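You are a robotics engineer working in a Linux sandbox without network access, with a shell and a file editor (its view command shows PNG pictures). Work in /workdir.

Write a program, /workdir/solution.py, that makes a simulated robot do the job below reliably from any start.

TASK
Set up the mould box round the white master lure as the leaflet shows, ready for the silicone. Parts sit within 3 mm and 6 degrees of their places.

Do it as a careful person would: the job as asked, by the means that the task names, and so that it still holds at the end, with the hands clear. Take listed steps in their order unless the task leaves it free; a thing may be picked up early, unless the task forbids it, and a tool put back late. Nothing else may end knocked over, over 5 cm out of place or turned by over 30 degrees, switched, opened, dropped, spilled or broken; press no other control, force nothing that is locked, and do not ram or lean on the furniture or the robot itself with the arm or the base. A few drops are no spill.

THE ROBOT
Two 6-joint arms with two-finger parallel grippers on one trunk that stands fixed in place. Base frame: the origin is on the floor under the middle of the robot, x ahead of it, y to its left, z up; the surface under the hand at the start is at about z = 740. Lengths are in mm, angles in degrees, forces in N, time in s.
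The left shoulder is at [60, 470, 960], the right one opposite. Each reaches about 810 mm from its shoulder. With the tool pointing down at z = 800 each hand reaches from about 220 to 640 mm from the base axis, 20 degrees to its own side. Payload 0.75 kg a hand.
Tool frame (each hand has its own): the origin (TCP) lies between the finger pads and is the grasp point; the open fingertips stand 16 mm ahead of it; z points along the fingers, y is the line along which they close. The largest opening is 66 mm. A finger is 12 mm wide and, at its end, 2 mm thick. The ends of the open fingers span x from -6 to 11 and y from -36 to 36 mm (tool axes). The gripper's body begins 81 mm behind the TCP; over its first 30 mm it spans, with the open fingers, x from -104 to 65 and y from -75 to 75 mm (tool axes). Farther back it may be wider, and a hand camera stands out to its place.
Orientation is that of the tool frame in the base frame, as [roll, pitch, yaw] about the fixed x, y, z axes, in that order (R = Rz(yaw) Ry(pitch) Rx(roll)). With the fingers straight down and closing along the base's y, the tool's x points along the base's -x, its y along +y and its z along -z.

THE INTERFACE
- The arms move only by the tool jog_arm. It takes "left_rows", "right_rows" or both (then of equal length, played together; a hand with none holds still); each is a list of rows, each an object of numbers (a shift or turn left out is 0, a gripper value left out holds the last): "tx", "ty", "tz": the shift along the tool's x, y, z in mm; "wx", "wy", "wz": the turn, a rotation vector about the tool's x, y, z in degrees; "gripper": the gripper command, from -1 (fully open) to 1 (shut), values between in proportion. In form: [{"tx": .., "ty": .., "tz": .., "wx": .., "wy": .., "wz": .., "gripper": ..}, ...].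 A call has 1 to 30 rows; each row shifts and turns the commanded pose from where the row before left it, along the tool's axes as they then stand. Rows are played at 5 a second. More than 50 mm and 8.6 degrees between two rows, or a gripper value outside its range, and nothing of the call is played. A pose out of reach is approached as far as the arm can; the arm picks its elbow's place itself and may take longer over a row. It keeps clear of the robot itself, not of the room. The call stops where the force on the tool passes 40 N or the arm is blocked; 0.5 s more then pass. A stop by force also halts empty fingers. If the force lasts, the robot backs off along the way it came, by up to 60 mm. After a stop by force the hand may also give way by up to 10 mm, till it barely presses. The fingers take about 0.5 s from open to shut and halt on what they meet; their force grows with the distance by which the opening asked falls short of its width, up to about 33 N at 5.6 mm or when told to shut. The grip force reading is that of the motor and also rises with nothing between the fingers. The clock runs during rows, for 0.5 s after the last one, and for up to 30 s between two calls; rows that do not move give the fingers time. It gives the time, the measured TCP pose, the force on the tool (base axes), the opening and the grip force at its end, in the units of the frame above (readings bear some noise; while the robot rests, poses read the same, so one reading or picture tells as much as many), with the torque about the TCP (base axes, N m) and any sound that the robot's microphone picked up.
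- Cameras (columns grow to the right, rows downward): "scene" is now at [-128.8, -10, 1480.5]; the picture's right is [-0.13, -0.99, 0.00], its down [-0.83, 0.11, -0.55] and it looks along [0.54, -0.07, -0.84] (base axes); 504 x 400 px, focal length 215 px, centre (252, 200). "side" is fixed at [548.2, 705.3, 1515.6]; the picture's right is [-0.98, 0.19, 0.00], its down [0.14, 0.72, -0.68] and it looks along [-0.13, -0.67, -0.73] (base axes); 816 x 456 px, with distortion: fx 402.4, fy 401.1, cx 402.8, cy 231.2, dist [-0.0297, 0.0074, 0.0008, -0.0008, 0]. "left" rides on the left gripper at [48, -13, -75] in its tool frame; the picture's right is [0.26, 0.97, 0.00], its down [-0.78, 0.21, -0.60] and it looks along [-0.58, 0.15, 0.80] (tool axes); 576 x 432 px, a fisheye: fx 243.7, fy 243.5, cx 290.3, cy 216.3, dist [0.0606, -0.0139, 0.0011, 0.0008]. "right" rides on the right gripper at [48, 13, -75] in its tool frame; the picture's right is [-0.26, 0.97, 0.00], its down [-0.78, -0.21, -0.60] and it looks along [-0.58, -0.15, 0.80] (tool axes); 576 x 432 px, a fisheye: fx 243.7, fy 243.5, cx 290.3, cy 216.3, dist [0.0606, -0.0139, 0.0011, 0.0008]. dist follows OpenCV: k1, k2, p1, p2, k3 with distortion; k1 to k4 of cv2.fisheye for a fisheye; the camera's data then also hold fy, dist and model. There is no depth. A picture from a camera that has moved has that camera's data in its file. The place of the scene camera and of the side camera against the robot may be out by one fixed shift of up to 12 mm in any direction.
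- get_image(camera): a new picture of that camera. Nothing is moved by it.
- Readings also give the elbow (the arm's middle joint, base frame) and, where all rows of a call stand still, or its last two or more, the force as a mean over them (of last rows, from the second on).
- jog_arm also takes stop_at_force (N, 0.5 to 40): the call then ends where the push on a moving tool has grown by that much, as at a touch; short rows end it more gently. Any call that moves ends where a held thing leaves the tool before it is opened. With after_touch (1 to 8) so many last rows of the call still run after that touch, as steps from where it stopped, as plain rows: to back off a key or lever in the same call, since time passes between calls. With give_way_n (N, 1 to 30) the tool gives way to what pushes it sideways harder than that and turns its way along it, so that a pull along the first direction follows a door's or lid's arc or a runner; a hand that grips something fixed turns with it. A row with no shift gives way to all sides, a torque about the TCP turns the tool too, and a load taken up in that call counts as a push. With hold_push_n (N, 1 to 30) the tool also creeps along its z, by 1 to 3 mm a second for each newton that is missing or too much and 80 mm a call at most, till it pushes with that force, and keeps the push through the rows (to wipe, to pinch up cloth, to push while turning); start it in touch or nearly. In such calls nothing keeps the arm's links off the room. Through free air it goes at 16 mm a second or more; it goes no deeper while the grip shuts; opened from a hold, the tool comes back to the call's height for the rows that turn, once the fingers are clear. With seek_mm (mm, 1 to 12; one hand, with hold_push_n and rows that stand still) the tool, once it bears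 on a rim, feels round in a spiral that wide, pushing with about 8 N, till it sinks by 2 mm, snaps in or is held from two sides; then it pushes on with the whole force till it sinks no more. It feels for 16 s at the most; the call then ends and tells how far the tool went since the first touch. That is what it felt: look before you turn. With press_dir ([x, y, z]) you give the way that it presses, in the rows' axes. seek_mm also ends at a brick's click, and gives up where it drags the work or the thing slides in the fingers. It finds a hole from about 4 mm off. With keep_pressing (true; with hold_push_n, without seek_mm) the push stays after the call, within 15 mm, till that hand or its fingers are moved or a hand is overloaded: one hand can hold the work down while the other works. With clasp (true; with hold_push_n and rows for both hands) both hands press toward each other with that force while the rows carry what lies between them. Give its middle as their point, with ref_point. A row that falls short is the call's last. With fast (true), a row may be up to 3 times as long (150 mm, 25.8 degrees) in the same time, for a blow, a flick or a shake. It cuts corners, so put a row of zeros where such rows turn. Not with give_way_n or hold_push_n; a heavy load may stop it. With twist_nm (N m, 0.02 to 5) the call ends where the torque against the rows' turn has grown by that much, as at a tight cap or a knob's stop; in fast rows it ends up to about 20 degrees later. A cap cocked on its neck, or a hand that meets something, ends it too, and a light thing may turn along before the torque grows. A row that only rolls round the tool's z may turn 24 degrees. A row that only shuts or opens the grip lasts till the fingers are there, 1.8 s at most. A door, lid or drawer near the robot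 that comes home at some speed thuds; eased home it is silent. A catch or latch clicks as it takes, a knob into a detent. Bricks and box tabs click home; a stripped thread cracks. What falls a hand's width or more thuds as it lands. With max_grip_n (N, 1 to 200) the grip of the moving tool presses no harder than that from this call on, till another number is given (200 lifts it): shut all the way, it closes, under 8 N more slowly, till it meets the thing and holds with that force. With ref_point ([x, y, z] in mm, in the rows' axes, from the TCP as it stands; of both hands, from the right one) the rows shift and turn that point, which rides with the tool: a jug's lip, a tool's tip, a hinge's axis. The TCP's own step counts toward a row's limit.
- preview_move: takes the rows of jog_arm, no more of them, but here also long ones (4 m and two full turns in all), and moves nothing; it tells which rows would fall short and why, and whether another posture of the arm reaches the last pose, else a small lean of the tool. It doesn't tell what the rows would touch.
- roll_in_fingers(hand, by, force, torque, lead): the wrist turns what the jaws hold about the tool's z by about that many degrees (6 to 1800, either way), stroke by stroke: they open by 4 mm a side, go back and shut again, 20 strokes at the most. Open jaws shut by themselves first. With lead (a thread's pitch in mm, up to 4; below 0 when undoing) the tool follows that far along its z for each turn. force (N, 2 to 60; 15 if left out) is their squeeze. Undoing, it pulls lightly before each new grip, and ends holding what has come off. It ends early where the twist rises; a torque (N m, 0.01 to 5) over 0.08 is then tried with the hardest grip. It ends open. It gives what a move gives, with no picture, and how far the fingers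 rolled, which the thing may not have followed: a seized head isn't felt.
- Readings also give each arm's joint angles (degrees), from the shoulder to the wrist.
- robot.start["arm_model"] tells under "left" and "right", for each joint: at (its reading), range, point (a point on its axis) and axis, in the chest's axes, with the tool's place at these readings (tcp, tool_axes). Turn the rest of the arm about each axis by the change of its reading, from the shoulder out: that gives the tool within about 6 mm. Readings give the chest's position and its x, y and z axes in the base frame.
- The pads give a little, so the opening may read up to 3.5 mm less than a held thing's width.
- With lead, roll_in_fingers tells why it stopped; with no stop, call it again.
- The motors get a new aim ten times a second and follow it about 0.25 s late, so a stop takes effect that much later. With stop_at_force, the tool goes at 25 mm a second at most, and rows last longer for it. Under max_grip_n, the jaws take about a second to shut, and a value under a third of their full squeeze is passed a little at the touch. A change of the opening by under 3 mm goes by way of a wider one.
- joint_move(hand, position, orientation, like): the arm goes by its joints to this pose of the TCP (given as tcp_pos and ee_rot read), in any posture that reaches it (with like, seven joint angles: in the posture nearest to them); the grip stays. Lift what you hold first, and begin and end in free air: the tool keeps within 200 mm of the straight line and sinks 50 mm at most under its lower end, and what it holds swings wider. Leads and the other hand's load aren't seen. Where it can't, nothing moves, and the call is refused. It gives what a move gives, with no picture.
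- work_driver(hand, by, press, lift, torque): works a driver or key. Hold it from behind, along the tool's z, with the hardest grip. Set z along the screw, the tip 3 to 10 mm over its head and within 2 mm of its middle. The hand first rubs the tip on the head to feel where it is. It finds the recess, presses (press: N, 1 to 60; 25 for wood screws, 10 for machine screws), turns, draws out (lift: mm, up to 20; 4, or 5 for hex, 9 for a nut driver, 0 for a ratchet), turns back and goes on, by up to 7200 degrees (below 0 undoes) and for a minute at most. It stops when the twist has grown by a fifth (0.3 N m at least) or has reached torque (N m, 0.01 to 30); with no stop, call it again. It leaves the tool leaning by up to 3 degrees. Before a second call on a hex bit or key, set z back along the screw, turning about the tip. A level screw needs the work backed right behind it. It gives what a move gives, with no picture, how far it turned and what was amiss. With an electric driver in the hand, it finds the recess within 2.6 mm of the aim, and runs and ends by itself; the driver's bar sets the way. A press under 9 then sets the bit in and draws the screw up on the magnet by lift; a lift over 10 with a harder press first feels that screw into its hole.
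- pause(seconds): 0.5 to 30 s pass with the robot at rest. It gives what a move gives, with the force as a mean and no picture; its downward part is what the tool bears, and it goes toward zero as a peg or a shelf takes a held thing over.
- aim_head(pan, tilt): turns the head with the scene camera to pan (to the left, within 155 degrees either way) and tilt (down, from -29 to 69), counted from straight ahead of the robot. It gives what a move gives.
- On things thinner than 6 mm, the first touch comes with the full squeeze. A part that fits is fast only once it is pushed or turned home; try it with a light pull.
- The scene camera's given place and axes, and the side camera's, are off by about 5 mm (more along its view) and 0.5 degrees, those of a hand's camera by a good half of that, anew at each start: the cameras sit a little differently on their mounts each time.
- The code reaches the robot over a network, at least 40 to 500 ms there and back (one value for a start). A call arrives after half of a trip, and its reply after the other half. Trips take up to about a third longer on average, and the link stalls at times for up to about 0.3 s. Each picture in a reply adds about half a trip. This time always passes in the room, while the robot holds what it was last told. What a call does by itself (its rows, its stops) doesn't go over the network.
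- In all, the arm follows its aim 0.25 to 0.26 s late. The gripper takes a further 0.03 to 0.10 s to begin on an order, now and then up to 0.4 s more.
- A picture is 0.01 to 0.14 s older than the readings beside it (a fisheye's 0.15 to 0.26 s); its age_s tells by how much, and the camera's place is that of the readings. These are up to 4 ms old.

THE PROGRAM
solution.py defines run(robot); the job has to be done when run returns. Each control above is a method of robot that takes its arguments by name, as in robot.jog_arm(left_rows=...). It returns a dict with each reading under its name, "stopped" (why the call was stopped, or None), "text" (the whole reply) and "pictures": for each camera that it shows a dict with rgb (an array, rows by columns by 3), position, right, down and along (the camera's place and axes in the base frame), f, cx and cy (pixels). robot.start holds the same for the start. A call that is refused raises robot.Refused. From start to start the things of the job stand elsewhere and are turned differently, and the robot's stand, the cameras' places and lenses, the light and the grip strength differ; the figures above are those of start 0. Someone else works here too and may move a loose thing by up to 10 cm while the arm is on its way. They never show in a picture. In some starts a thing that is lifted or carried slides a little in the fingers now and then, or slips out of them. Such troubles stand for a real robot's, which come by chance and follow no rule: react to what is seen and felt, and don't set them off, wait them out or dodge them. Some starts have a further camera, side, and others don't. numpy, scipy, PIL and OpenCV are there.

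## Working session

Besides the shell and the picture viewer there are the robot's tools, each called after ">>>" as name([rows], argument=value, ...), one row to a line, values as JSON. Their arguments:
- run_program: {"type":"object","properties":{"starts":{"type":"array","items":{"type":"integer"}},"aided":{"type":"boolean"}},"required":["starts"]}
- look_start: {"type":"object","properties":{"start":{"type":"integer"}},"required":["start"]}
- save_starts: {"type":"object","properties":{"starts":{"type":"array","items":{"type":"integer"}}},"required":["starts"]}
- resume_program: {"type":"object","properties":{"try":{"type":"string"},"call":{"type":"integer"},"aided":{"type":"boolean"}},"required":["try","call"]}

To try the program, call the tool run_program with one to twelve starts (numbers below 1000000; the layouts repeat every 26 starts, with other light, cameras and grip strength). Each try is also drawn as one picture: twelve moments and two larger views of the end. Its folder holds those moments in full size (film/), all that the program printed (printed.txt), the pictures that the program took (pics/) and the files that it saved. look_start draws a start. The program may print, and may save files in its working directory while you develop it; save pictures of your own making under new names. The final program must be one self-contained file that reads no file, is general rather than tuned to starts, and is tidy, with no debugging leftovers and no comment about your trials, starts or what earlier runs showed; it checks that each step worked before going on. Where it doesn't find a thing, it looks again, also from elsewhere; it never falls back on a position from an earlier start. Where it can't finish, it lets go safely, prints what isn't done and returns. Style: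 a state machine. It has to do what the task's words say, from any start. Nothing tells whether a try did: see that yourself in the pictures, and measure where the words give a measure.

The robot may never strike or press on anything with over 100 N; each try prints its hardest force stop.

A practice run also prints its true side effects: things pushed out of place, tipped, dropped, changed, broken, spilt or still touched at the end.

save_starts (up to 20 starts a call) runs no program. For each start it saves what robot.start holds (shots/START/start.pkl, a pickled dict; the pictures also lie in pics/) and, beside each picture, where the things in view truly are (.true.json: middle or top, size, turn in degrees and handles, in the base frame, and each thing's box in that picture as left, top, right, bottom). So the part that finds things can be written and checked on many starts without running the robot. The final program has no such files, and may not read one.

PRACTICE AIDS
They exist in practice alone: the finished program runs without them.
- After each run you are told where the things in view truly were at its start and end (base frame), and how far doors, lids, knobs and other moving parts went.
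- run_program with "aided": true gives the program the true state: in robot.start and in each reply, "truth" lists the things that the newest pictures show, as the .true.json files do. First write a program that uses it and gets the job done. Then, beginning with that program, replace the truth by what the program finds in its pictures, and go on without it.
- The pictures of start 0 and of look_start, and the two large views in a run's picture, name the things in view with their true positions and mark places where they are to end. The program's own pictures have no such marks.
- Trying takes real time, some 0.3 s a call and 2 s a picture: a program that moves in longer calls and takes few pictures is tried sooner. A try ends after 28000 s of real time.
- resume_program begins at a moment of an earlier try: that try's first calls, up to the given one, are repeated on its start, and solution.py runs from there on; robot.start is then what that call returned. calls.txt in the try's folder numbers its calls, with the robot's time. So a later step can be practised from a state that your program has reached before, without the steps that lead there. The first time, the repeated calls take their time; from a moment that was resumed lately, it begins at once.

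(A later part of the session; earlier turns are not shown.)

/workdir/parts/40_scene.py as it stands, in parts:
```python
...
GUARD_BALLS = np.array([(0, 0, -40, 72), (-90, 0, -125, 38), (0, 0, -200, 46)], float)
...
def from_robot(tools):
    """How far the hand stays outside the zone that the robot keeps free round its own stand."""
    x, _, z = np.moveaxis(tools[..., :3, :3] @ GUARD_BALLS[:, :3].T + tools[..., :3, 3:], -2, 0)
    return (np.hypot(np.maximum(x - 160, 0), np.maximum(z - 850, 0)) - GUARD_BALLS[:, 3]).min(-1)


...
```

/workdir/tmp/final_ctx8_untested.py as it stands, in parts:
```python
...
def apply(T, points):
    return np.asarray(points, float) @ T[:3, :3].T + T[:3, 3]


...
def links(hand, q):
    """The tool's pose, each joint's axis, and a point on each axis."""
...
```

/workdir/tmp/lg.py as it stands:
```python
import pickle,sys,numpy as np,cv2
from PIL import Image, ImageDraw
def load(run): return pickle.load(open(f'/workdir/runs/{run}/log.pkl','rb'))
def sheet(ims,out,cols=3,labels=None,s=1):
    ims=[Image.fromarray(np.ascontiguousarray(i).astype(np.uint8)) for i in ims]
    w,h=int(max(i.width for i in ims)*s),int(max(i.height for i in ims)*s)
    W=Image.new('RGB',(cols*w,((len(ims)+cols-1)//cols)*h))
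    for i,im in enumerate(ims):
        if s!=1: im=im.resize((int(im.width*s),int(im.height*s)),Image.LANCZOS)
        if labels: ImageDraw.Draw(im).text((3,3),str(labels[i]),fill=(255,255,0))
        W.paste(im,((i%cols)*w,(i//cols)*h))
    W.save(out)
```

```bash
cd /workdir && grep -v "tuck" runs/017_start24/log.txt | cut -c1-420 | awk 'NR>=28' | head -50
```

```text
 223.7 c106 SET_DOWN CHECK p33
 223.7 c107 CHECK lure CHOOSE p34 0.96/157 TRUE [-0.5  0.5  0.8] t2
 223.7 c107 CHOOSE lure [325.6 -47.4 748.5] -> [-9.5  2.0] r tilt10 o53[-25   0  -4]   cpu 38
 237.6 c111 APPROACH GRASP p35 0.98/157 [325.2 -46.8 748.5] [328.0, -49.0, 749.0]
 248.7 c119 GRASP p37 hold [ 0.8  0.3 -2.1 -0.0  0.6  0.3] 0.87/132 0.87/132 o34.6 F 33.3
 255.7 c121   obs p38 [-0.3 -0.9 46.9 -0.4 -0.2  0.0] 0.94/262 hold [ 1.0  0.3 -2.6  0.2  0.7  0.3] 0.98/133 0.98/133 o34.6 TRUE [ 0.9 -0.5 45.9] t2
 258.1 c123   obs p39 [ 0.1  0.1 15.1  0.0 -0.4 -0.0] 0.88/338 hold [ 1.0  0.3 -2.7  0.3  0.5  0.2] 0.99/133 0.99/134 o34.6 TRUE [ 0.9  0.5 13.9] t2
 265.0 c126     hover [-0.9  1.1  9.4 -0.2 -0.0  0.2]
 266.2 c127     sink  [0.1 1.6 6.6 0.4 0.1 0.1] F [-1.7, -0.1, 6.2]
 266.2 c128   obs p40 [0.2 1.5 6.4 0.4 0.1 0.0] 0.87/348 hold [ 1.0  0.3 -2.7  0.3  0.4  0.2] 1.00/132 1.00/132 o34.6 TRUE [0.9 2.5 5.9] t2
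 271.1 c131   judge lure True 1.00/157 [-0.2  1.9  0.8 -0.2 -2.3 -0.7] [2.3 1.9] 0.86/500 TRUE [-0.1  2.5 -0.1] t0
 283.9 c135   judge lure True 0.99/80 [ 1.5  2.4  0.2  1.9 -0.3 -0.7] [3.2 1.8] 0.91/500 TRUE [-0.1  2.5 -0.1] t0
 283.9 c135 CHECK lure ALIGN p42 0.99/80 TRUE [-0.1  2.5 -0.1] t0
 309.1 c146 ALIGN CHECK p43
 309.1 c147   judge lure True 1.00/128 [ 1.5 -0.3  0.7 -0.8 -1.0  1.3] [2.8 1.1] 0.84/500 TRUE [ 1.9  0.5 -0.1] t2
 320.5 c150   judge lure True 0.96/78 [ 1.2  0.7  0.3 -1.1 -1.0  0.3] [1.6 0.9] 0.83/500 TRUE [ 1.9  0.5 -0.1] t2
 320.5 c150 CHECK lure CHOOSE p45 0.96/78 TRUE [ 1.9  0.5 -0.1] t2
 320.5 c150 CHOOSE wedge [382.3  13.1 749.4] -> [83.9  0.0] l tilt35 o44[0 0 0]   cpu 42
 324.6 c152 APPROACH GRASP p46 0.24/81 [382.8  11.1 748.3] [385.0, 10.0, 750.0]
 338.8 c161 GRASP p48 hold [-1.2  0.5  0.1  0.2 -0.1 -0.0] 0.91/79 0.90/79 o27.0 F 33.0
 343.2 c163   obs p49 [-1.1  0.8 43.1  0.3  1.0 -0.4] 0.83/423 hold [-0.9  0.5  0.0  0.3  0.6 -0.2] 0.90/81 0.87/79 o27.0 TRUE [-3.9  1.8 43.5] t1
 345.6 c165   obs p50 [-1.9  0.5 12.5  1.4  1.2 -0.2] 0.80/308 hold [-0.1  0.3 -0.5 -0.1  2.0  0.2] 0.85/79 0.93/79 o27.0 TRUE [-3.9  1.8 12.5] t1
 348.4 c166     hover [ 0.3  0.7  8.9  0.1 -0.2  0.4]
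 349.8 c167     sink  [ 0.5 -2.7  6.0 -0.6 -0.5 -0.1] F [-6.3, 5.7, 4.6]
 349.8 c168   obs p51 [ 0.7 -2.7  5.4 -0.9 -0.3  0.5] 0.71/294 hold [-0.3  0.6 -0.7  0.3  1.8 -0.3] 0.70/58 0.86/62 o27.0 TRUE [-0.9 -1.2  5.5] t3
 355.8 c170     hover [ 0.5 -0.6  8.9 -0.1 -0.0 -0.1]
 358.2 c172     sink  [ 0.6 -0.5  1.6 -0.1 -0.1 -0.2] F [-4.6, 2.9, 6.3]
 358.2 c173   obs p52 [ 0.8 -0.7  1.5 -0.1  0.1 -0.1] 0.67/235 hold [-0.4  0.6 -0.5  0.2  1.9 -0.2] 0.87/54 0.85/56 o27.0 TRUE [-0.9  0.8  1.5] t2
 363.0 c176   judge wedge True 0.66/72 [-0.6  0.7  0.0  0.1  0.3 -0.4] [1.1 0.0] 0.77/333 TRUE [-0.9  1.8  0.5] t0
 363.0 c176 CHECK wedge CHOOSE p53 0.66/72 TRUE [-0.9  1.8  0.5] t0
 363.0 c176 CHOOSE peg [573.7 336.4 759.4] -> [ 66.2 -19.0] l tilt40 o24[0 0 2]   cpu 52
 373.7 c179 APPROACH GRASP p54 0.75/43 [573.9 336.1 759.2] [578.0, 333.0, 759.0]
 385.8 c188 GRASP p56 hold [-1.3  0.3 -0.4 -0.3  0.5  0.2] 0.57/30 0.66/30 o7.6 F 33.1
 391.4 c190   obs p57 [-1.5  1.0 42.7 -3.5 -3.1 -0.0] 0.75/379 hold [-0.6  0.3 -0.3 -0.1 -5.5  0.1] 0.65/31 1.00/30 SLID o7.6 TRUE [-3.5  2.9 43.0] t0
 394.2 c192   obs p58 [ 6.8 -5.5 82.3 -2.9 -3.6  0.0] 0.81/290 hold [-0.6  0.3 -0.4  0.1 -5.2 -0.0] 0.78/31 0.88/31 o7.6 TRUE [ 5.5 -4.1 83.0] t1
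 400.8 c195     hover [  9.4 -10.0 102.6  -4.4  -5.0   0.0]
 404.2 c196     sink  [ 12.0 -12.8 115.1  -5.3  -6.4   0.0] F [-10.4, 9.2, 3.7]
 404.2 c197   obs p59 [ 11.3 -12.0 115.8  -5.6  -7.0   0.0] 0.94/154 hold [-0.3  0.2  0.1 -0.2 -5.5  0.2] 0.61/31 0.77/31 o7.6 TRUE [  9.5 -11.1 116.0] t4
 410.7 c200     hover [  7.5  -6.9 101.1  -4.2  -4.8   0.0]
 413.9 c201     sink  [ 8.6 -7.5 98.2 -4.1 -4.9  0.0] F [-0.1, 0.8, -5.0]
 413.9 c202   obs p60 [ 8.6 -7.5 98.8 -4.1 -4.7  0.0] 0.84/262 hold [-0.6  0.4 -0.4 -0.1 -5.4  0.1] 0.64/30 0.65/29 o7.6 TRUE [ 6.5 -6.1 97.0] t1
 419.8 c205     hover [ 7.1 -7.4 93.4 -3.8 -4.3  0.0]
 423.2 c206     sink  [ 9.8 -8.2 93.4 -3.9 -5.2  0.0] F [0.1, 0.7, -1.7]
 423.2 c207   obs p61 [ 9.9 -8.6 93.8 -4.1 -5.1  0.0] 0.86/258 hold [-0.7  0.4 -0.4  0.0 -5.5  0.0] 0.69/30 0.72/29 o7.6 TRUE [ 8.5 -7.1 93.0] t2
 429.9 c210     hover [  8.4  -7.0 110.6  -4.4  -5.1   0.0]
 433.3 c211     sink  [ 10.7  -8.2 113.4  -4.8  -5.9   0.0] F [-3.1, 2.1, -2.2]
 433.3 c212   obs p62 [ 10.6  -7.4 113.1  -4.8  -5.9   0.0] 0.90/218 hold [-0.7  0.4 -0.4  0.0 -5.5  0.0] 0.56/30 0.60/29 o7.6 TRUE [  9.5  -6.1 113.0] t3
 440.0 c215     hover [  7.9  -6.6 114.3  -4.5  -5.1   0.0]
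 443.6 c216     sink  [  8.5  -6.6 105.4  -4.3  -5.3   0.0] F [1.5, -0.8, -4.0]
 443.6 c217   obs p63 [  8.8  -6.9 104.6  -4.3  -5.3   0.0] 0.85/252 hold [-0.8  0.4 -0.3 -0.0 -5.6  0.0] 0.65/30 0.70/29 o7.6 TRUE [  8.5  -6.1 106.0] t2
```

```bash
cd /workdir && cat tmp/c1.py; python3 tmp/c1.py 017_start24 186 200 left | cut -c1-260; grep -v "tuck\|hover\|sink\|  obs" runs/017_start24/log.txt | cut -c1-420 | awk 'NR>=36' | head -30
```

```text
import pickle,sys,numpy as np
np.set_printoptions(suppress=True,linewidth=200,precision=1)
ev=pickle.load(open('runs/%s/ev.pkl'%sys.argv[1],'rb')); a,b=map(int,sys.argv[2:4]); h=sys.argv[4]
for e in ev:
    if e[0]=='call' and a<=e[1]<=b:
        r=e[4]
        if h+'_tcp_pos' in r: print(e[1],e[2],r['clock'],r[h+'_tcp_pos'],r[h+'_ee_rot'],'o',r[h+'_opening'],'g',r[h+'_grasp_force'],'F',r[h+'_wrist_force'],r['stopped'])
        else: print(e[1],e[2])
186 jog_arm 383.6 [569.5, 323.0, 774.7] [179.9, 40.0, -149.0] o 7.6 g 32.8 F [-4.2, 3.3, 3.0] None
187 jog_arm 385.8 [573.6, 321.3, 824.6] [-178.7, 40.8, -148.3] o 7.6 g 33.1 F [5.6, -3.6, -5.6] None
188 get_image
189 jog_arm 391.4 [595.5, -11.7, 840.4] [177.4, 41.6, 129.1] o 7.6 g 33.4 F [3.5, -3.1, 3.4] None
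190 get_image
191 jog_arm 394.2 [605.2, -19.8, 878.4] [176.3, 41.6, 128.4] o 7.6 g 33.0 F [-22.1, 20.3, 6.3] None
192 get_image
193 jog_arm 396.8 [609.1, -24.7, 903.0] [175.8, 44.5, 127.9] o 7.6 g 32.8 F [-4.3, 3.1, 7.5] None
194 jog_arm 398.8 [608.0, -24.1, 897.5] [176.0, 44.0, 128.2] o 7.6 g 32.1 F [-16.1, 13.3, 3.6] None
195 jog_arm 400.8 [607.8, -24.0, 901.2] [176.0, 44.0, 127.9] o 7.6 g 33.2 F [-15.7, 12.9, 4.1] None
196 jog_arm 404.2 [609.9, -26.5, 913.6] [175.1, 45.6, 127.1] o 7.6 g 32.9 F [-10.4, 9.2, 3.7] None
197 get_image
198 jog_arm 406.7 [608.2, -22.6, 907.7] [175.9, 43.9, 127.7] o 7.6 g 32.4 F [-7.7, 6.5, 0.1] None
199 jog_arm 408.7 [608.2, -22.2, 911.8] [175.7, 44.1, 127.5] o 7.6 g 32.8 F [-2.2, 1.3, 1.6] None
200 jog_arm 410.7 [606.7, -21.6, 899.5] [176.4, 43.1, 127.9] o 7.6 g 33.2 F [-5.4, 3.4, -2.0] None
 320.5 c150   judge lure True 0.96/78 [ 1.2  0.7  0.3 -1.1 -1.0  0.3] [1.6 0.9] 0.83/500 TRUE [ 1.9  0.5 -0.1] t2
 320.5 c150 CHECK lure CHOOSE p45 0.96/78 TRUE [ 1.9  0.5 -0.1] t2
 320.5 c150 CHOOSE wedge [382.3  13.1 749.4] -> [83.9  0.0] l tilt35 o44[0 0 0]   cpu 42
 324.6 c152 APPROACH GRASP p46 0.24/81 [382.8  11.1 748.3] [385.0, 10.0, 750.0]
 338.8 c161 GRASP p48 hold [-1.2  0.5  0.1  0.2 -0.1 -0.0] 0.91/79 0.90/79 o27.0 F 33.0
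 363.0 c176   judge wedge True 0.66/72 [-0.6  0.7  0.0  0.1  0.3 -0.4] [1.1 0.0] 0.77/333 TRUE [-0.9  1.8  0.5] t0
 363.0 c176 CHECK wedge CHOOSE p53 0.66/72 TRUE [-0.9  1.8  0.5] t0
 363.0 c176 CHOOSE peg [573.7 336.4 759.4] -> [ 66.2 -19.0] l tilt40 o24[0 0 2]   cpu 52
 373.7 c179 APPROACH GRASP p54 0.75/43 [573.9 336.1 759.2] [578.0, 333.0, 759.0]
 385.8 c188 GRASP p56 hold [-1.3  0.3 -0.4 -0.3  0.5  0.2] 0.57/30 0.66/30 o7.6 F 33.1
 493.3 c242 SEAT SETBACK the peg would not go into its place p68
 496.4 c244 RECOVER CARRY p68
 501.4 c245 CARRY SET_DOWN l tilt35 o18[0 0 1] [ 322.7 -143.6  750.5] 
 501.4 c246     look p69 hold [ -4.7   0.1  -6.2  -0.2 -48.3   0.1] 0.23/29 0.90/25 SLID o7.6
 514.7 c250    ! jog_arm None left joints allow a turn about the tool's z of: [200.0, -140.0] / heard: thud, thud
 516.8 c251 SET_DOWN CHECK p69
 516.8 c252 CHECK SETBACK the peg did not stay where it was set down p70
 522.1 c255 RECOVER CHOOSE p70
 544.1 c263 INSPECT CHOOSE p72
 582.3 c276    ! jog_arm stopped in row 4 (left hand): the force on the tool passed its limit at 44 N (the readings are from after the stop); the commanded pose is now the measured one left joints allow a turn about the tool's z of: [130.0, -210.0] / stops so far: 1, the hardest at 44 N / stopped in row 4 (left hand): the force on the tool passed its limit at 44 N (the readings are from after the stop); the commanded
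 582.3 c276 SEARCH SETBACK the arm was stopped on its way p76
 583.8 c277    ! jog_arm stopped in row 4 (left hand): the force on the tool passed its limit at 40 N (the readings are from after the stop); the commanded pose is now the measured one left joints allow a turn about the tool's z of: [130.0, -210.0] / stops so far: 2, the hardest at 44 N / stopped in row 4 (left hand): the force on the tool passed its limit at 40 N (the readings are from after the stop); the commanded
 584.8 c278 RECOVER CHOOSE p76
 606.6 c285 INSPECT CHOOSE p78
 606.6 c285 CHOOSE peg [571.6 367.0 759.5] -> [66.2 19.0] l tilt-30 o24[0 0 2]   cpu 66
 619.4 c287    ! jog_arm stopped in row 14 (left hand): the force on the tool passed its limit at 40 N (the readings are from after the stop); the commanded pose is now the measured one left joints allow a turn about the tool's z of: [230.0, -110.0] / stops so far: 3, the hardest at 44 N / stopped in row 14 (left hand): the force on the tool passed its limit at 40 N (the readings are from after the stop); the command
 619.4 c287 APPROACH SETBACK the arm was stopped on its way p78
 623.2 c289 RECOVER CHOOSE p78
 625.9 c290    ! jog_arm stopped in row 9 (left hand): the force on the tool passed its limit at 46 N (the readings are from after the stop); the commanded pose is now the measured one left joints allow a turn about the tool's z of: [260.0, -80.0] / stops so far: 4, the hardest at 46 N / stopped in row 9 (left hand): the force on the tool passed its limit at 46 N (the readings are from after the stop); the commanded 
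 625.9 c290 INSPECT SETBACK the arm was stopped on its way p78
```

```bash
cd /workdir && cat > tmp/c2.py <<'EOF'
import pickle,sys,numpy as np
np.set_printoptions(suppress=True,linewidth=200,precision=1)
ev=pickle.load(open('/workdir/runs/%s/ev.pkl'%sys.argv[1],'rb')); a,b=map(int,sys.argv[2:4]); h=sys.argv[4]
for e in ev:
    if e[0]=='call' and a<=e[1]<=b:
        r=e[4]
        if h+'_tcp_pos' in r: print(e[1],e[2][:5],r['clock'],r[h+'_tcp_pos'],'q',np.delete(r[h+'_joint angles'],2),'o',r[h+'_opening'],'F',r[h+'_wrist_force'],(r['stopped'] or '')[:30])
EOF
python3 tmp/c2.py 017_start24 186 200 left; python3 tmp/c2.py 017_start24 240 300 left; grep -m3 "SURVEY\|leaflet\|plate" runs/017_start24/log.txt; grep leaflet runs/017_start24/log.txt; python3 -c "
import pickle
st=pickle.load(open('shots/24/start.pkl','rb'))
for j in st['arm_model']['left']['joints'] if 'joints' in st['arm_model']['left'] else [st['arm_model']['left']]: print(j)
"
```

```text
186 jog_a 383.6 [569.5, 323.0, 774.7] q [ 28.1  41.9  94.  -61.7  38.8 107.4] o 7.6 F [-4.2, 3.3, 3.0] 
187 jog_a 385.8 [573.6, 321.3, 824.6] q [ 28.1  35.8  94.2 -57.1  41.1 101.1] o 7.6 F [5.6, -3.6, -5.6] 
189 jog_a 391.4 [595.5, -11.7, 840.4] q [ 40.8  62.4  38.5   6.7  37.9 -12.9] o 7.6 F [3.5, -3.1, 3.4] 
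191 jog_a 394.2 [605.2, -19.8, 878.4] q [ 41.   68.   20.    4.3  50.5 -10.7] o 7.6 F [-22.1, 20.3, 6.3] 
193 jog_a 396.8 [609.1, -24.7, 903.0] q [ 41.1  67.7  17.2   4.5  50.7 -10.7] o 7.6 F [-4.3, 3.1, 7.5] 
194 jog_a 398.8 [608.0, -24.1, 897.5] q [ 41.1  67.7  18.1   4.5  50.3 -10.7] o 7.6 F [-16.1, 13.3, 3.6] 
195 jog_a 400.8 [607.8, -24.0, 901.2] q [ 41.1  67.6  17.5   4.7  51.  -10.9] o 7.6 F [-15.7, 12.9, 4.1] 
196 jog_a 404.2 [609.9, -26.5, 913.6] q [ 41.1  68.   15.    4.5  51.4 -11. ] o 7.6 F [-10.4, 9.2, 3.7] 
198 jog_a 406.7 [608.2, -22.6, 907.7] q [ 40.9  67.6  16.3   4.8  52.3 -11.2] o 7.6 F [-7.7, 6.5, 0.1] 
199 jog_a 408.7 [608.2, -22.2, 911.8] q [ 40.9  67.6  15.5   4.8  52.9 -11.3] o 7.6 F [-2.2, 1.3, 1.6] 
200 jog_a 410.7 [606.7, -21.6, 899.5] q [ 40.9  67.4  17.8   5.2  51.8 -11.5] o 7.6 F [-5.4, 3.4, -2.0] 
240 jog_a 490.1 [603.0, -20.8, 897.6] q [ 41.1  67.6  17.3   4.6  53.4 -11.1] o 7.2 F [4.2, -4.7, 0.8] 
241 jog_a 493.3 [605.8, -22.8, 901.5] q [ 41.1  69.1  14.1   4.3  54.  -11.1] o 7.2 F [-4.1, 3.1, -0.3] 
243 jog_a 495.3 [602.2, -19.8, 893.7] q [ 41.1  67.6  17.7   4.4  53.5 -11.2] o 7.2 F [-3.3, 2.5, -2.8] 
244 joint 496.4 [601.0, -18.8, 888.6] q [ 41.1  67.7  18.3   4.4  53.5 -11.2] o 7.2 F [-11.1, 10.3, 1.9] 
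245 jog_a 501.4 [335.4, -133.0, 761.9] q [ 72.7  67.1  41.2 -31.6  52.5  52.9] o 7.6 F [5.2, -4.6, 27.0] 
247 jog_a 506.3 [288.1, -90.1, 876.1] q [66.3 64.  19.   4.7 93.8 30.9] o 7.6 F [2.9, -9.1, 0.2] 
248 jog_a 509.9 [290.8, -92.2, 866.7] q [66.3 64.6 19.6  4.4 92.2 30.4] o 7.6 F [5.8, -12.7, -0.5] 
249 jog_a 513.1 [290.9, -95.5, 875.3] q [66.2 64.1 19.1  4.8 92.  30. ] o 7.6 F [-4.1, 8.3, -2.2] 
250 jog_a 514.7 [291.7, -95.3, 875.8] q [66.2 64.1 19.   4.8 92.  29.9] o 18.4 F [-1.8, 2.5, -1.9] 
251 jog_a 516.8 [279.2, -78.1, 863.0] q [66.5 64.2 20.9  5.1 96.2 30.2] o 18.4 F [1.6, -1.2, -3.8] 
253 jog_a 519.5 [278.9, -78.3, 862.0] q [66.5 64.1 21.3  5.  96.  30.2] o 26.6 F [8.9, -16.4, -1.8] 
254 jog_a 521.1 [273.4, -75.1, 840.0] q [ 66.9  70.5  13.    5.1 101.   30.4] o 26.6 F [0.2, 2.0, 3.6] 
255 joint 522.1 [273.2, -74.9, 840.0] q [ 66.9  69.8  14.3   5.1 100.4  30.4] o 26.6 F [-2.8, 4.3, 3.2] 
256 jog_a 526.4 [481.7, -27.3, 772.9] q [42.  70.  31.8 28.8 65.  63.4] o 26.6 F [2.0, -2.0, 3.1] 
257 jog_a 528.4 [480.7, -26.7, 771.6] q [42.  70.  32.  28.8 65.  63.5] o 65.5 F [-4.1, 4.1, 3.4] 
259 jog_a 534.5 [319.3, 467.2, 911.0] q [  0.4   3.  118.8   0.2  78.9   0.3] o 65.5 F [9.1, 0.3, -0.2] 
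260 jog_a 541.4 [318.2, 467.2, 911.3] q [  0.4   2.9 119.1   0.2  78.9   0.3] o 65.5 F [6.0, 0.5, -2.4] 
261 jog_a 542.5 [318.1, 467.2, 911.3] q [  0.4   2.9 119.1   0.2  78.9   0.3] o 65.5 F [5.7, -0.2, -2.2] 
262 jog_a 544.1 [317.9, 467.2, 911.4] q [  0.4   2.8 119.1   0.2  78.9   0.3] o 65.5 F [5.2, -0.7, -1.0] 
264 jog_a 549.1 [318.1, 467.7, 912.0] q [  0.5   2.7 119.    0.1  79.    0.3] o 65.5 F [9.0, -1.0, -0.8] 
265 jog_a 551.9 [317.6, 467.9, 911.9] q [  0.4   2.7 119.1   0.1  78.9   0.3] o 65.5 F [7.9, -0.6, -0.3] 
267 jog_a 554.5 [317.8, 467.6, 912.1] q [  0.5   2.6 119.1   0.1  79.    0.3] o 65.5 F [8.8, -1.4, -0.5] 
268 jog_a 561.0 [316.9, 467.6, 912.2] q [  0.4   2.5 119.3   0.1  78.9   0.2] o 65.5 F [6.4, -0.6, -1.6] 
270 jog_a 563.6 [317.8, 467.3, 911.2] q [  0.4   2.8 119.1   0.2  78.9   0.2] o 65.5 F [9.1, -0.1, -0.7] 
271 jog_a 569.3 [316.9, 467.5, 911.1] q [  0.4   2.7 119.3   0.2  78.8   0.2] o 65.5 F [6.0, -0.4, -1.3] 
273 jog_a 576.3 [316.6, 467.6, 911.3] q [  0.4   2.6 119.4   0.2  78.7   0.2] o 65.5 F [5.1, -0.2, -1.6] 
274 jog_a 580.1 [478.5, 308.7, 797.5] q [ 25.   52.2  63.   -9.   94.5 -43.7] o 65.5 F [-12.6, 6.5, 1.7] 
276 jog_a 582.3 [473.9, 310.4, 769.4] q [ 25.6  59.4  56.9 -10.1  99.5 -41.5] o 64.8 F [10.5, -7.3, 4.7] stopped in row 4 (left hand): 
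277 jog_a 583.8 [475.0, 308.3, 768.6] q [ 26.1  62.9  51.3 -11.1 104.7 -39.6] o 64.8 F [12.3, -7.6, 4.7] stopped in row 4 (left hand): 
278 joint 584.8 [474.8, 308.1, 768.5] q [ 26.1  62.9  51.4 -11.1 104.7 -39.3] o 65.2 F [-1.6, -0.7, 8.0] 
279 jog_a 588.8 [316.4, 468.9, 912.4] q [  0.    2.2 119.6   0.3  78.6   0.3] o 65.5 F [10.0, 0.2, -0.5] 
280 jog_a 594.3 [315.7, 469.0, 912.1] q [  0.    2.1 119.8   0.3  78.5   0.3] o 65.5 F [5.6, 0.8, -0.5] 
282 jog_a 596.9 [317.1, 469.6, 912.1] q [  0.1   2.3 119.5  -0.1  78.7   0.4] o 65.5 F [8.4, -0.1, -0.8] 
283 jog_a 604.0 [316.3, 469.6, 912.1] q [  0.2   2.2 119.6  -0.1  78.6   0.4] o 65.5 F [5.8, -0.2, -2.1] 
284 jog_a 606.6 [316.2, 469.6, 912.2] q [  0.2   2.1 119.7  -0.1  78.6   0.4] o 65.5 F [3.7, -1.0, -1.0] 
286 jog_a 615.8 [316.1, 469.6, 912.6] q [  0.2   2.  119.7  -0.1  78.5   0.4] o 65.5 F [3.2, 0.4, 0.0] 
287 jog_a 619.4 [554.0, 371.0, 765.9] q [ 0.5 62.1 51.8 28.4 90.4 56.4] o 65.5 F [-1.2, 0.1, 3.0] stopped in row 14 (left hand):
288 jog_a 622.2 [538.5, 370.7, 767.9] q [  0.4  67.4  43.8  29.4 102.   60.7] o 62.3 F [0.8, 0.9, 5.6] 
289 joint 623.2 [538.5, 370.7, 767.8] q [  0.4  67.4  43.8  29.4 102.   60.7] o 62.3 F [-1.4, 1.0, 6.2] 
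290 jog_a 625.9 [572.8, 268.2, 775.2] q [13.5 63.1 43.7 22.7 85.  92.2] o 62.3 F [-17.1, 4.8, 2.3] stopped in row 9 (left hand): 
291 jog_a 627.5 [572.8, 268.6, 775.7] q [13.3 63.2 43.5 23.  85.2 92. ] o 65.9 F [-2.6, 0.8, 1.7] 
292 jog_a 630.1 [558.0, 271.9, 779.8] q [13.2 69.5 31.7 23.6 99.1 96.2] o 65.9 F [-18.3, 4.5, 3.4] 
293 joint 631.1 [557.0, 271.7, 778.1] q [13.2 69.6 31.9 23.7 99.  96.1] o 65.9 F [3.5, 0.0, 3.2] 
294 jog_a 634.1 [571.9, 161.0, 773.8] q [ 22.9  65.9  38.3  25.9  76.4 116.7] o 65.9 F [-14.6, 5.8, 0.4] stopped in row 11 (left hand):
295 jog_a 636.7 [565.9, 164.3, 811.6] q [ 22.9  68.7  25.5  25.   90.6 121.7] o 65.9 F [-23.6, 9.4, 4.5] 
296 joint 637.7 [566.1, 164.2, 812.0] q [ 22.9  68.7  25.3  25.   90.7 121.7] o 65.9 F [-9.9, 4.7, 2.4] 
297 jog_a 642.7 [317.9, 470.2, 912.2] q [  0.    2.4 119.3  -0.2  78.6   0.2] o 65.9 F [8.2, 0.3, -0.4] 
298 jog_a 649.1 [316.5, 470.3, 912.1] q [  0.1   2.2 119.6  -0.2  78.5   0.2] o 65.9 F [6.5, 0.4, -1.5] 
300 jog_a 655.9 [316.1, 470.4, 912.3] q [  0.1   2.1 119.7  -0.2  78.5   0.2] o 65.9 F [4.5, 0.2, -1.7] 
  89.4 c44 SURVEY p18 30 sightings [-0.4  0.1 -0.2  0.5  1.6  2.4  0.1  0.5  1.1  0.2 -0.1  0.0  0.0  0.0 -0.2 -0.3  0.3 -0.2  1.4  0.6  0.2  0.1 -0.5  1.3  0.1 -0.1 -0.0  0.3  0.1 -0.1] real 170 2
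  89.4 c44    plate [549.2 -57.9 751.2] 57.6
  89.4 c44    leaflet [732.0 -10.6 740.0] -4.0
  89.4 c44    leaflet [732.0 -10.6 740.0] -4.0
{'at': [-27.08, 5.62, 0.0, 105.75, -0.04, 70.75, -27.08], 'range': [[-175.0, 175.0], [-104.0, 70.0], [0.0, 0.0], [2.0, 178.0], [-175.0, 175.0], [-105.0, 126.0], [-175.0, 175.0]], 'point': [[60.0, 470.0, -48.1], [60.0, 470.0, 0.0], [60.0, 470.0, 0.0], [138.9, 510.4, 292.7], [304.8, 595.1, 219.8], [387.7, 637.5, 183.4], [384.2, 635.8, 78.7]], 'axis': [[0.0, 0.0, -1.0], [-0.4552, 0.8904, 0.0], [0.0, 0.0, 0.0], [-0.4552, 0.8904, 0.0], [-0.8291, -0.4239, 0.3645], [-0.455, 0.8905, 0.0006], [0.0332, 0.0163, 0.9993]], 'slides': [False, False, False, False, False, False, False], 'tcp': [381.1, 634.3, -16.2], 'tool_axes': [[-0.9995, -0.0002, 0.0325], [-0.0007, 0.9999, -0.0163], [-0.0324, -0.0163, -0.9993]]}
```

View /workdir/runs/017_start24/film.png

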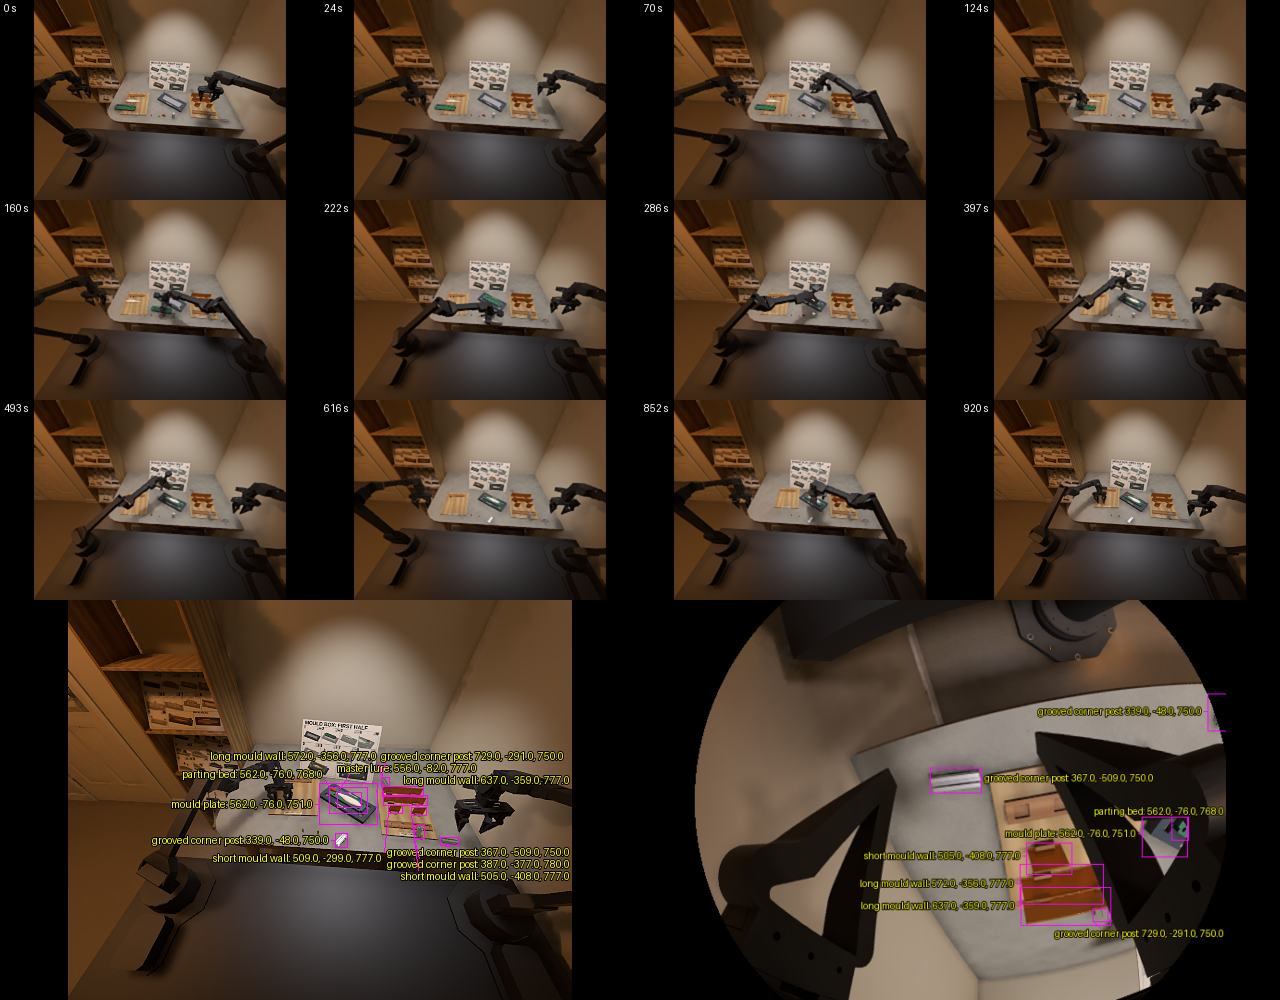

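```bash
cd /workdir && python3 tmp/c2.py 017_start3 346 362 right; python3 - <<'EOF'
import sys; sys.path.insert(0,'/workdir/tmp')
from lib import *
ev=pickle.load(open('/workdir/runs/017_start3/ev.pkl','rb'))
for e in ev:
    if e[0]=='call' and e[1] in (348,359):
        q=np.delete(e[4]['right_joint angles'],2); T,ax,pts=links('right',q); print(T,pts,from_robot(T),apply(T,GUARD_BALLS[:,:3]))
EOF
ls tmp/*.py | tr '\n' ' '; ls runs/016_start0; grep -c "robot's body" runs/01*/log.txt | grep -v ":0"
```

```text
347 jog_a 564.1 [275.6, -53.2, 829.1] q [ 73.7  54.3  56.9 -27.3 100.8 -49. ] o 30.0 F [1.3, 4.4, 3.3] 
348 jog_a 564.9 [275.6, -53.4, 823.9] q [ 73.7  54.6  57.3 -27.3  99.9 -48.8] o 30.0 F [1.9, 5.5, 3.6] 
349 jog_a 566.1 [275.5, -53.4, 823.7] q [ 73.7  54.7  57.3 -27.3  99.9 -48.7] o 38.0 F [-1.8, -6.0, 6.4] 
350 jog_a 567.5 [275.8, -52.6, 848.8] q [ 73.7  51.9  57.3 -27.4 101.7 -49.3] o 38.0 F [-0.1, -1.5, -6.2] 
351 joint 568.3 [275.4, -53.3, 846.5] q [ 73.7  52.2  57.2 -27.4 101.7 -49.4] o 38.0 F [0.3, -0.3, 2.2] 
352 jog_a 573.3 [299.4, -469.2, 962.3] q [  0.1 -16.1 126.2   0.1  74.6  -0.2] o 38.0 F [8.9, 0.5, 1.8] 
353 jog_a 578.5 [298.6, -469.2, 961.9] q [  0.1 -16.2 126.4   0.1  74.5  -0.2] o 38.0 F [5.3, 0.5, 0.9] 
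354 jog_a 580.1 [298.4, -469.2, 961.9] q [  0.  -16.2 126.5   0.1  74.5  -0.2] o 38.0 F [5.7, 0.5, 0.3] 
356 jog_a 586.9 [298.1, -469.3, 961.8] q [  0.  -16.3 126.6   0.2  74.5  -0.2] o 38.0 F [4.8, 0.8, -0.1] 
358 jog_a 595.2 [297.7, -469.5, 961.9] q [  0.  -16.4 126.6   0.2  74.4  -0.2] o 38.0 F [3.4, -0.5, -0.2] 
359 jog_a 600.6 [275.5, -54.7, 823.3] q [ 73.6  54.4  57.8 -27.2  99.8 -48.6] o 38.0 F [0.0, -0.1, 3.8] 
360 jog_a 602.0 [275.4, -54.8, 823.1] q [ 73.7  54.4  57.8 -27.2  99.7 -48.4] o 46.0 F [1.3, -1.6, 6.7] 
361 jog_a 603.4 [275.7, -53.1, 849.4] q [ 73.6  51.5  57.8 -27.2 101.3 -49.4] o 46.0 F [1.0, 2.8, -4.3] 
362 joint 604.2 [275.4, -53.8, 847.0] q [ 73.7  51.8  57.8 -27.2 101.3 -49.4] o 46.0 F [0.7, 1.8, 2.8] 
[[  0.47  -0.83   0.3  275.81]
 [ -0.59  -0.55  -0.59 -53.54]
 [  0.66   0.1   -0.75 823.93]
 [  0.     0.     0.     1.  ]] [[  60.   -470.    960.  ]
 [  60.   -470.    960.  ]
 [ 138.31 -202.19 1085.25]
 [ 216.44   64.97  973.36]
 [ 216.44   64.97  973.36]
 [ 216.44   64.97  973.36]] -0.6398334196206861 [[263.92 -29.81 853.85]
 [196.4   73.85 858.43]
 [216.36  65.12 973.54]]
[[  0.47  -0.83   0.29 275.83]
 [ -0.59  -0.54  -0.6  -55.34]
 [  0.66   0.1   -0.75 823.63]
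 [  0.     0.     0.     1.  ]] [[  60.   -470.    960.  ]
 [  60.   -470.    960.  ]
 [ 138.66 -202.75 1086.23]
 [ 217.08   63.71  972.87]
 [ 217.08   63.71  972.87]
 [ 217.08   63.71  972.87]] -0.17092068023335827 [[264.06 -31.5  853.52]
 [196.98  72.45 857.95]
 [217.01  63.86 973.06]]
tmp/b1.py tmp/bd1.py tmp/bd2.py tmp/bl.py tmp/c1.py tmp/c2.py tmp/c3.py tmp/c4.py tmp/cal0.py tmp/cl.py tmp/cl2.py tmp/co1.py tmp/e1.py tmp/e2.py tmp/e6.py tmp/e7.py tmp/e7b.py tmp/e7c.py tmp/e7d.py tmp/ed.py tmp/ev.py tmp/final_ctx8_untested.py tmp/fr.py tmp/fr2.py tmp/fr3.py tmp/fr4.py tmp/fr5.py tmp/g.py tmp/g2.py tmp/g3.py tmp/g4.py tmp/g5.py tmp/g6.py tmp/h1.py tmp/h2.py tmp/h3.py tmp/h4.py tmp/hd0.py tmp/hd1.py tmp/hd2.py tmp/kin0.py tmp/lay.py tmp/lb0.py tmp/lb1.py tmp/lg.py tmp/lib.py tmp/off.py tmp/or1.py tmp/or2.py tmp/p1.py tmp/p2.py tmp/p3.py tmp/pl1.py tmp/pl2.py tmp/pv.py tmp/reach.py tmp/sb.py tmp/sf.py tmp/sf2.py tmp/sf3.py tmp/sheet.py tmp/solution_old_dev.py tmp/t1.py tmp/t2.py tmp/t3.py tmp/t4.py tmp/t5.py tmp/up.py tmp/v0.py calls.txt
film
film.png
pics
printed.txt
pv.pkl
solution.py
runs/012_start2/log.txt:21
runs/014_start13/log.txt:1
runs/015_start11/log.txt:1
runs/015_start18/log.txt:1
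runs/017_start3/log.txt:15
```

```bash
cd /workdir && cut -c1-400 runs/017_start17/log.txt | grep -v "tuck\|hover\|sink\|  obs" | sed -n 8,32p; cut -c1-700 runs/017_start22/log.txt | head -16
```

```text
  76.8 c39    short wall [ 441 -305  777] t0; short wall [ 441 -415  777] t0; long wall [ 506 -360  777] t0; long wall [ 571 -360  777] t0; bed [368 271 757] t0; lure [717 315 749] t1; wedge [572 139 749] t0; peg [431 209 760] t0; peg [559 418 751] t0; peg [448 383 759] t0; peg [314 207 759] t0; post [ 473 -352  780] t0; post [ 331 -277  780] t0; post [ 615 -339  771] t0; post [ 572 -206  750] t90
  76.8 c39 CHOOSE bed [368.2 270.8 756.5] -> [0.0 0.0] l tilt10 o66[ 0  0 -1]   cpu 30
 108.0 c42 APPROACH GRASP p18 0.98/303 [368.6 270.3 757.3] [368.0, 267.0, 757.0]
 118.3 c50 GRASP p20 hold [-0.1 -0.0 -1.4 -0.1  0.2 -0.0] 0.93/271 0.93/271 o57.7 F 28.1
 138.9 c63   judge bed True 0.98/269 [ 0.2 -0.6 -0.2  0.6 -0.2  0.1] [0.7 0.3] 0.99/153 TRUE [0.0 0.0 0.0] t0
 138.9 c63 CHECK bed CHOOSE p23 0.98/269 TRUE [-0.1  0.3  0.0] t0
 138.9 c63 CHOOSE lure [716.6 315.2 748.6] -> [-9.5  2.0] l tilt35 SKEW[-17.4  -0.5 -24.5] o64[-25   0  -4] SPOT [460.4 303.0 757.1]  cpu 36
 147.6 c65 APPROACH GRASP p24 0.92/140 [713.6 315.2 749.1] [714.0, 309.0, 749.0]
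 164.4 c75    ! jog_arm stopped in row 7 (left hand): the held thing left the tool; the commanded pose is now the measured one left joints allow a turn about the tool's z of: [110.0, -240.0] / stopped in row 7 (left hand): the held thing left the tool; the commanded pose is now the measured one
 164.4 c75 GRASP SETBACK the hand was stopped p25
 169.0 c78 RECOVER CHOOSE p25
 194.2 c85 INSPECT CHOOSE p27
 211.1 c91 SEARCH CHOOSE p30
 211.1 c91 CHOOSE lure [730.2 313.2 748.9] -> [-9.5  2.0] l tilt25 o46[-50  -2  -4] SPOT [621.2 426.2 748.1]  cpu 44
 222.2 c93 APPROACH CHOOSE p31 0.07/135 [784.4 316.2 748.1] [808.0, 312.0, 749.0]
 222.2 c93 CHOOSE lure [784.4 316.2 748.1] -> [-9.5  2.0] l tilt40 SKEW[-19.4   0.4 -22.9] o56[-50  -2  -4] SPOT [614.6 456.5 748.1]  cpu 48
 230.6 c95 APPROACH CHOOSE p32 0.19/123 [809.5 318.3 748.2] [808.0, 312.0, 749.0]
 230.6 c95 CHOOSE SETBACK no way was found to move the lure p32
 238.4 c97 RECOVER CHOOSE p32
 254.0 c102 INSPECT CHOOSE p34
 276.2 c109 SEARCH CHOOSE p37
 276.2 c109 CHOOSE SETBACK no way was found to move the lure p37
 283.7 c111 RECOVER CHOOSE p37
 303.7 c117 INSPECT CHOOSE p39
 315.9 c123 SEARCH CHOOSE p42
  94.7 c47 SURVEY p19 22 sightings [ 0.8  2.2  0.8 -1.3 -4.0 -2.8 -0.0  0.0 -0.3  0.1 -0.0 -0.0 -0.0  0.0 -0.0  1.3  0.3 -0.6 -3.0 -0.2  0.8  0.0  0.1  0.7 -0.1  0.1  0.0 -0.3 -0.0 -0.2] real 172 2
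  94.7 c47    robot [0.0 0.0 0.0] 0.0
  94.7 c47    plate [ 538.6 -121.2  751.2] 98.9
  94.7 c47    parts board [547.7 204.2 749.0] -6.7
  94.7 c47    walls board [ 563.8 -411.2  749.0] 3.6
  94.7 c47    room [ 351.0 -703.4  740.0] -0.0
  94.7 c47    leaflet [799.9 -92.8 740.0] -1.0
  94.7 c47    short wall [ 545 -357  777] t0; short wall [ 552 -467  777] t0; long wall [ 614 -408  777] t0; long wall [ 679 -404  777] t0; bed [417 270 747] t5; lure [677 323 742] t3; post [ 438 -320  780] t0; post [ 753 -317  749] t90;
 158.0 c59 SEARCH CHOOSE p23
 258.9 c91 SEARCH CHOOSE p35
 345.5 c113 SEARCH CHOOSE p43
 345.5 c113 CHOOSE bed [416.5 269.8 746.5] -> [0.0 0.0] l tilt-6 SKEW[-10.0   0.0   0.0] o66[ 0  0 -1] SPOT [529.1 199.7 757.0]  cpu 77
 371.0 c116 APPROACH CHOOSE p44 0.12/351 [406.2 266.7 747.1] [407.0, 273.0, 756.0]
 371.0 c116 CHOOSE bed [406.2 266.7 747.1] -> [0.0 0.0] l tilt-5 SKEW[-10.0   0.0   0.0] o66[ 0  0 -1] SPOT [536.7 196.6 757.0]  cpu 81
 377.2 c118 APPROACH CHOOSE p45 0.12/289 [409.7 274.8 744.9] [407.0, 273.0, 756.0]
 377.2 c118 CHOOSE SETBACK no way was found to move the bed p45
```

```bash
cd /workdir && python3 - <<'EOF'
import pickle
ev=pickle.load(open('/workdir/runs/017_start17/ev.pkl','rb'))
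for e in ev:
    if e[0]=='view' and 23<=e[1]<=33: print(e[1],e[2],[(t['centre'],t['yaw'],t['tilt']) for t in e[-1] if 'lure' in t['name']])
EOF
python3 tmp/c2.py 017_start17 64 93 left; python3 tmp/ev.py 017_start17 24 25 28 29 30 31
```

```text
23 left [([714.0, 309.0, 749.0], -80.0, 2)]
24 left [([714.0, 309.0, 749.0], -80.0, 2)]
25 left [([714.0, 309.0, 749.0], -80.0, 2)]
26 right [([729.0, 307.0, 749.0], -48.0, 2)]
27 left [([729.0, 307.0, 749.0], -48.0, 2)]
28 left [([729.0, 307.0, 749.0], -48.0, 2)]
29 left [([729.0, 307.0, 749.0], -48.0, 2)]
30 left [([729.0, 307.0, 749.0], -48.0, 2)]
31 left [([808.0, 312.0, 749.0], -64.0, 2)]
32 left [([808.0, 312.0, 749.0], -64.0, 2)]
33 right [([808.0, 312.0, 749.0], -64.0, 2)]
64 jog_a 147.6 [714.0, 345.1, 811.8] q [  2.7  61.1  45.   36.   53.1 -64.6] o 66.0 F [3.5, 0.1, 2.7] 
66 jog_a 149.9 [713.5, 344.8, 811.1] q [  2.7  61.2  45.1  36.   53.1 -64.6] o 66.0 F [1.8, 0.8, 2.3] 
67 jog_a 151.5 [711.2, 343.8, 804.9] q [  3.2  59.3  50.4  37.4  48.  -67.5] o 66.0 F [17.9, -0.4, -5.0] 
68 jog_a 153.5 [710.5, 344.0, 785.8] q [  3.2  61.4  49.9  37.9  47.  -68.6] o 66.0 F [-15.8, -0.5, 3.4] 
69 jog_a 154.9 [709.5, 343.7, 772.0] q [  3.2  62.7  49.9  38.7  46.2 -69.2] o 66.0 F [2.1, 0.6, 2.7] 
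70 jog_a 156.1 [709.8, 345.3, 768.4] q [  3.1  63.1  49.9  38.8  45.7 -69.9] o 66.0 F [-10.6, 0.4, 3.8] 
72 jog_a 158.2 [711.3, 345.7, 769.4] q [  3.   63.3  49.3  38.6  45.9 -69.5] o 31.6 F [-8.9, -0.1, 3.5] 
73 jog_a 159.8 [711.1, 345.7, 768.1] q [  3.   63.4  49.3  38.6  45.9 -69.6] o 46.8 F [-9.3, -0.1, 3.4] 
74 jog_a 161.8 [711.1, 345.9, 767.9] q [  3.   63.5  49.2  38.6  46.  -69.6] o 32.2 F [-6.9, 0.0, 2.7] 
75 jog_a 164.4 [715.6, 345.8, 826.6] q [  3.   57.7  49.5  36.5  49.1 -66.6] o 0.0 F [7.8, 0.2, 0.4] stopped in row 7 (left hand): 
76 jog_a 166.0 [714.9, 346.2, 826.5] q [  3.   57.7  49.4  36.3  49.4 -66.4] o 8.1 F [-11.9, 0.4, 0.2] 
77 jog_a 168.0 [719.0, 345.3, 886.1] q [  2.9  52.9  48.1  34.9  52.5 -63.7] o 8.1 F [-0.5, 0.2, -4.9] 
78 joint 169.0 [718.4, 345.2, 881.4] q [  2.9  53.3  48.   34.9  52.5 -63.7] o 8.1 F [1.0, -0.8, 3.0] 
79 jog_a 173.4 [301.9, 469.4, 962.2] q [  0.2 -16.1 126.2  -0.1  74.    0.4] o 8.1 F [7.7, -1.4, -0.1] 
80 jog_a 180.0 [300.4, 469.9, 962.1] q [  0.2 -16.2 126.4  -0.2  74.1   0.4] o 8.1 F [6.2, -0.2, -0.6] 
82 jog_a 187.0 [299.7, 469.6, 962.1] q [  0.2 -16.3 126.5  -0.2  74.1   0.4] o 8.1 F [2.8, -0.1, -1.0] 
83 jog_a 192.4 [456.5, 11.5, 863.4] q [ 51.6  50.2  49.2  -8.1  68.8 -80.9] o 8.1 F [-9.7, 13.2, -1.4] 
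84 jog_a 194.2 [456.7, 11.4, 863.5] q [ 51.7  50.2  49.2  -8.2  68.8 -81. ] o 66.0 F [-6.0, 8.2, -0.6] 
86 jog_a 200.2 [622.4, 264.0, 898.1] q [17.6 34.9 74.7 11.5 42.3 -6.7] o 66.0 F [13.6, -3.9, -1.2] 
88 jog_a 204.5 [581.6, 356.2, 882.9] q [ 26.3  28.4 101.3 -75.1  42.   90. ] o 66.0 F [9.5, -4.4, -4.7] 
90 jog_a 211.1 [656.4, 347.8, 857.7] q [ 18.9  51.1  51.5 -25.1  67.  -98.7] o 66.0 F [-15.9, 5.6, -0.1] 
92 jog_a 222.2 [695.8, 348.8, 808.4] q [  4.9  60.7  42.4  22.6  60.  -52.3] o 66.0 F [-0.1, 0.3, 3.3] 
```

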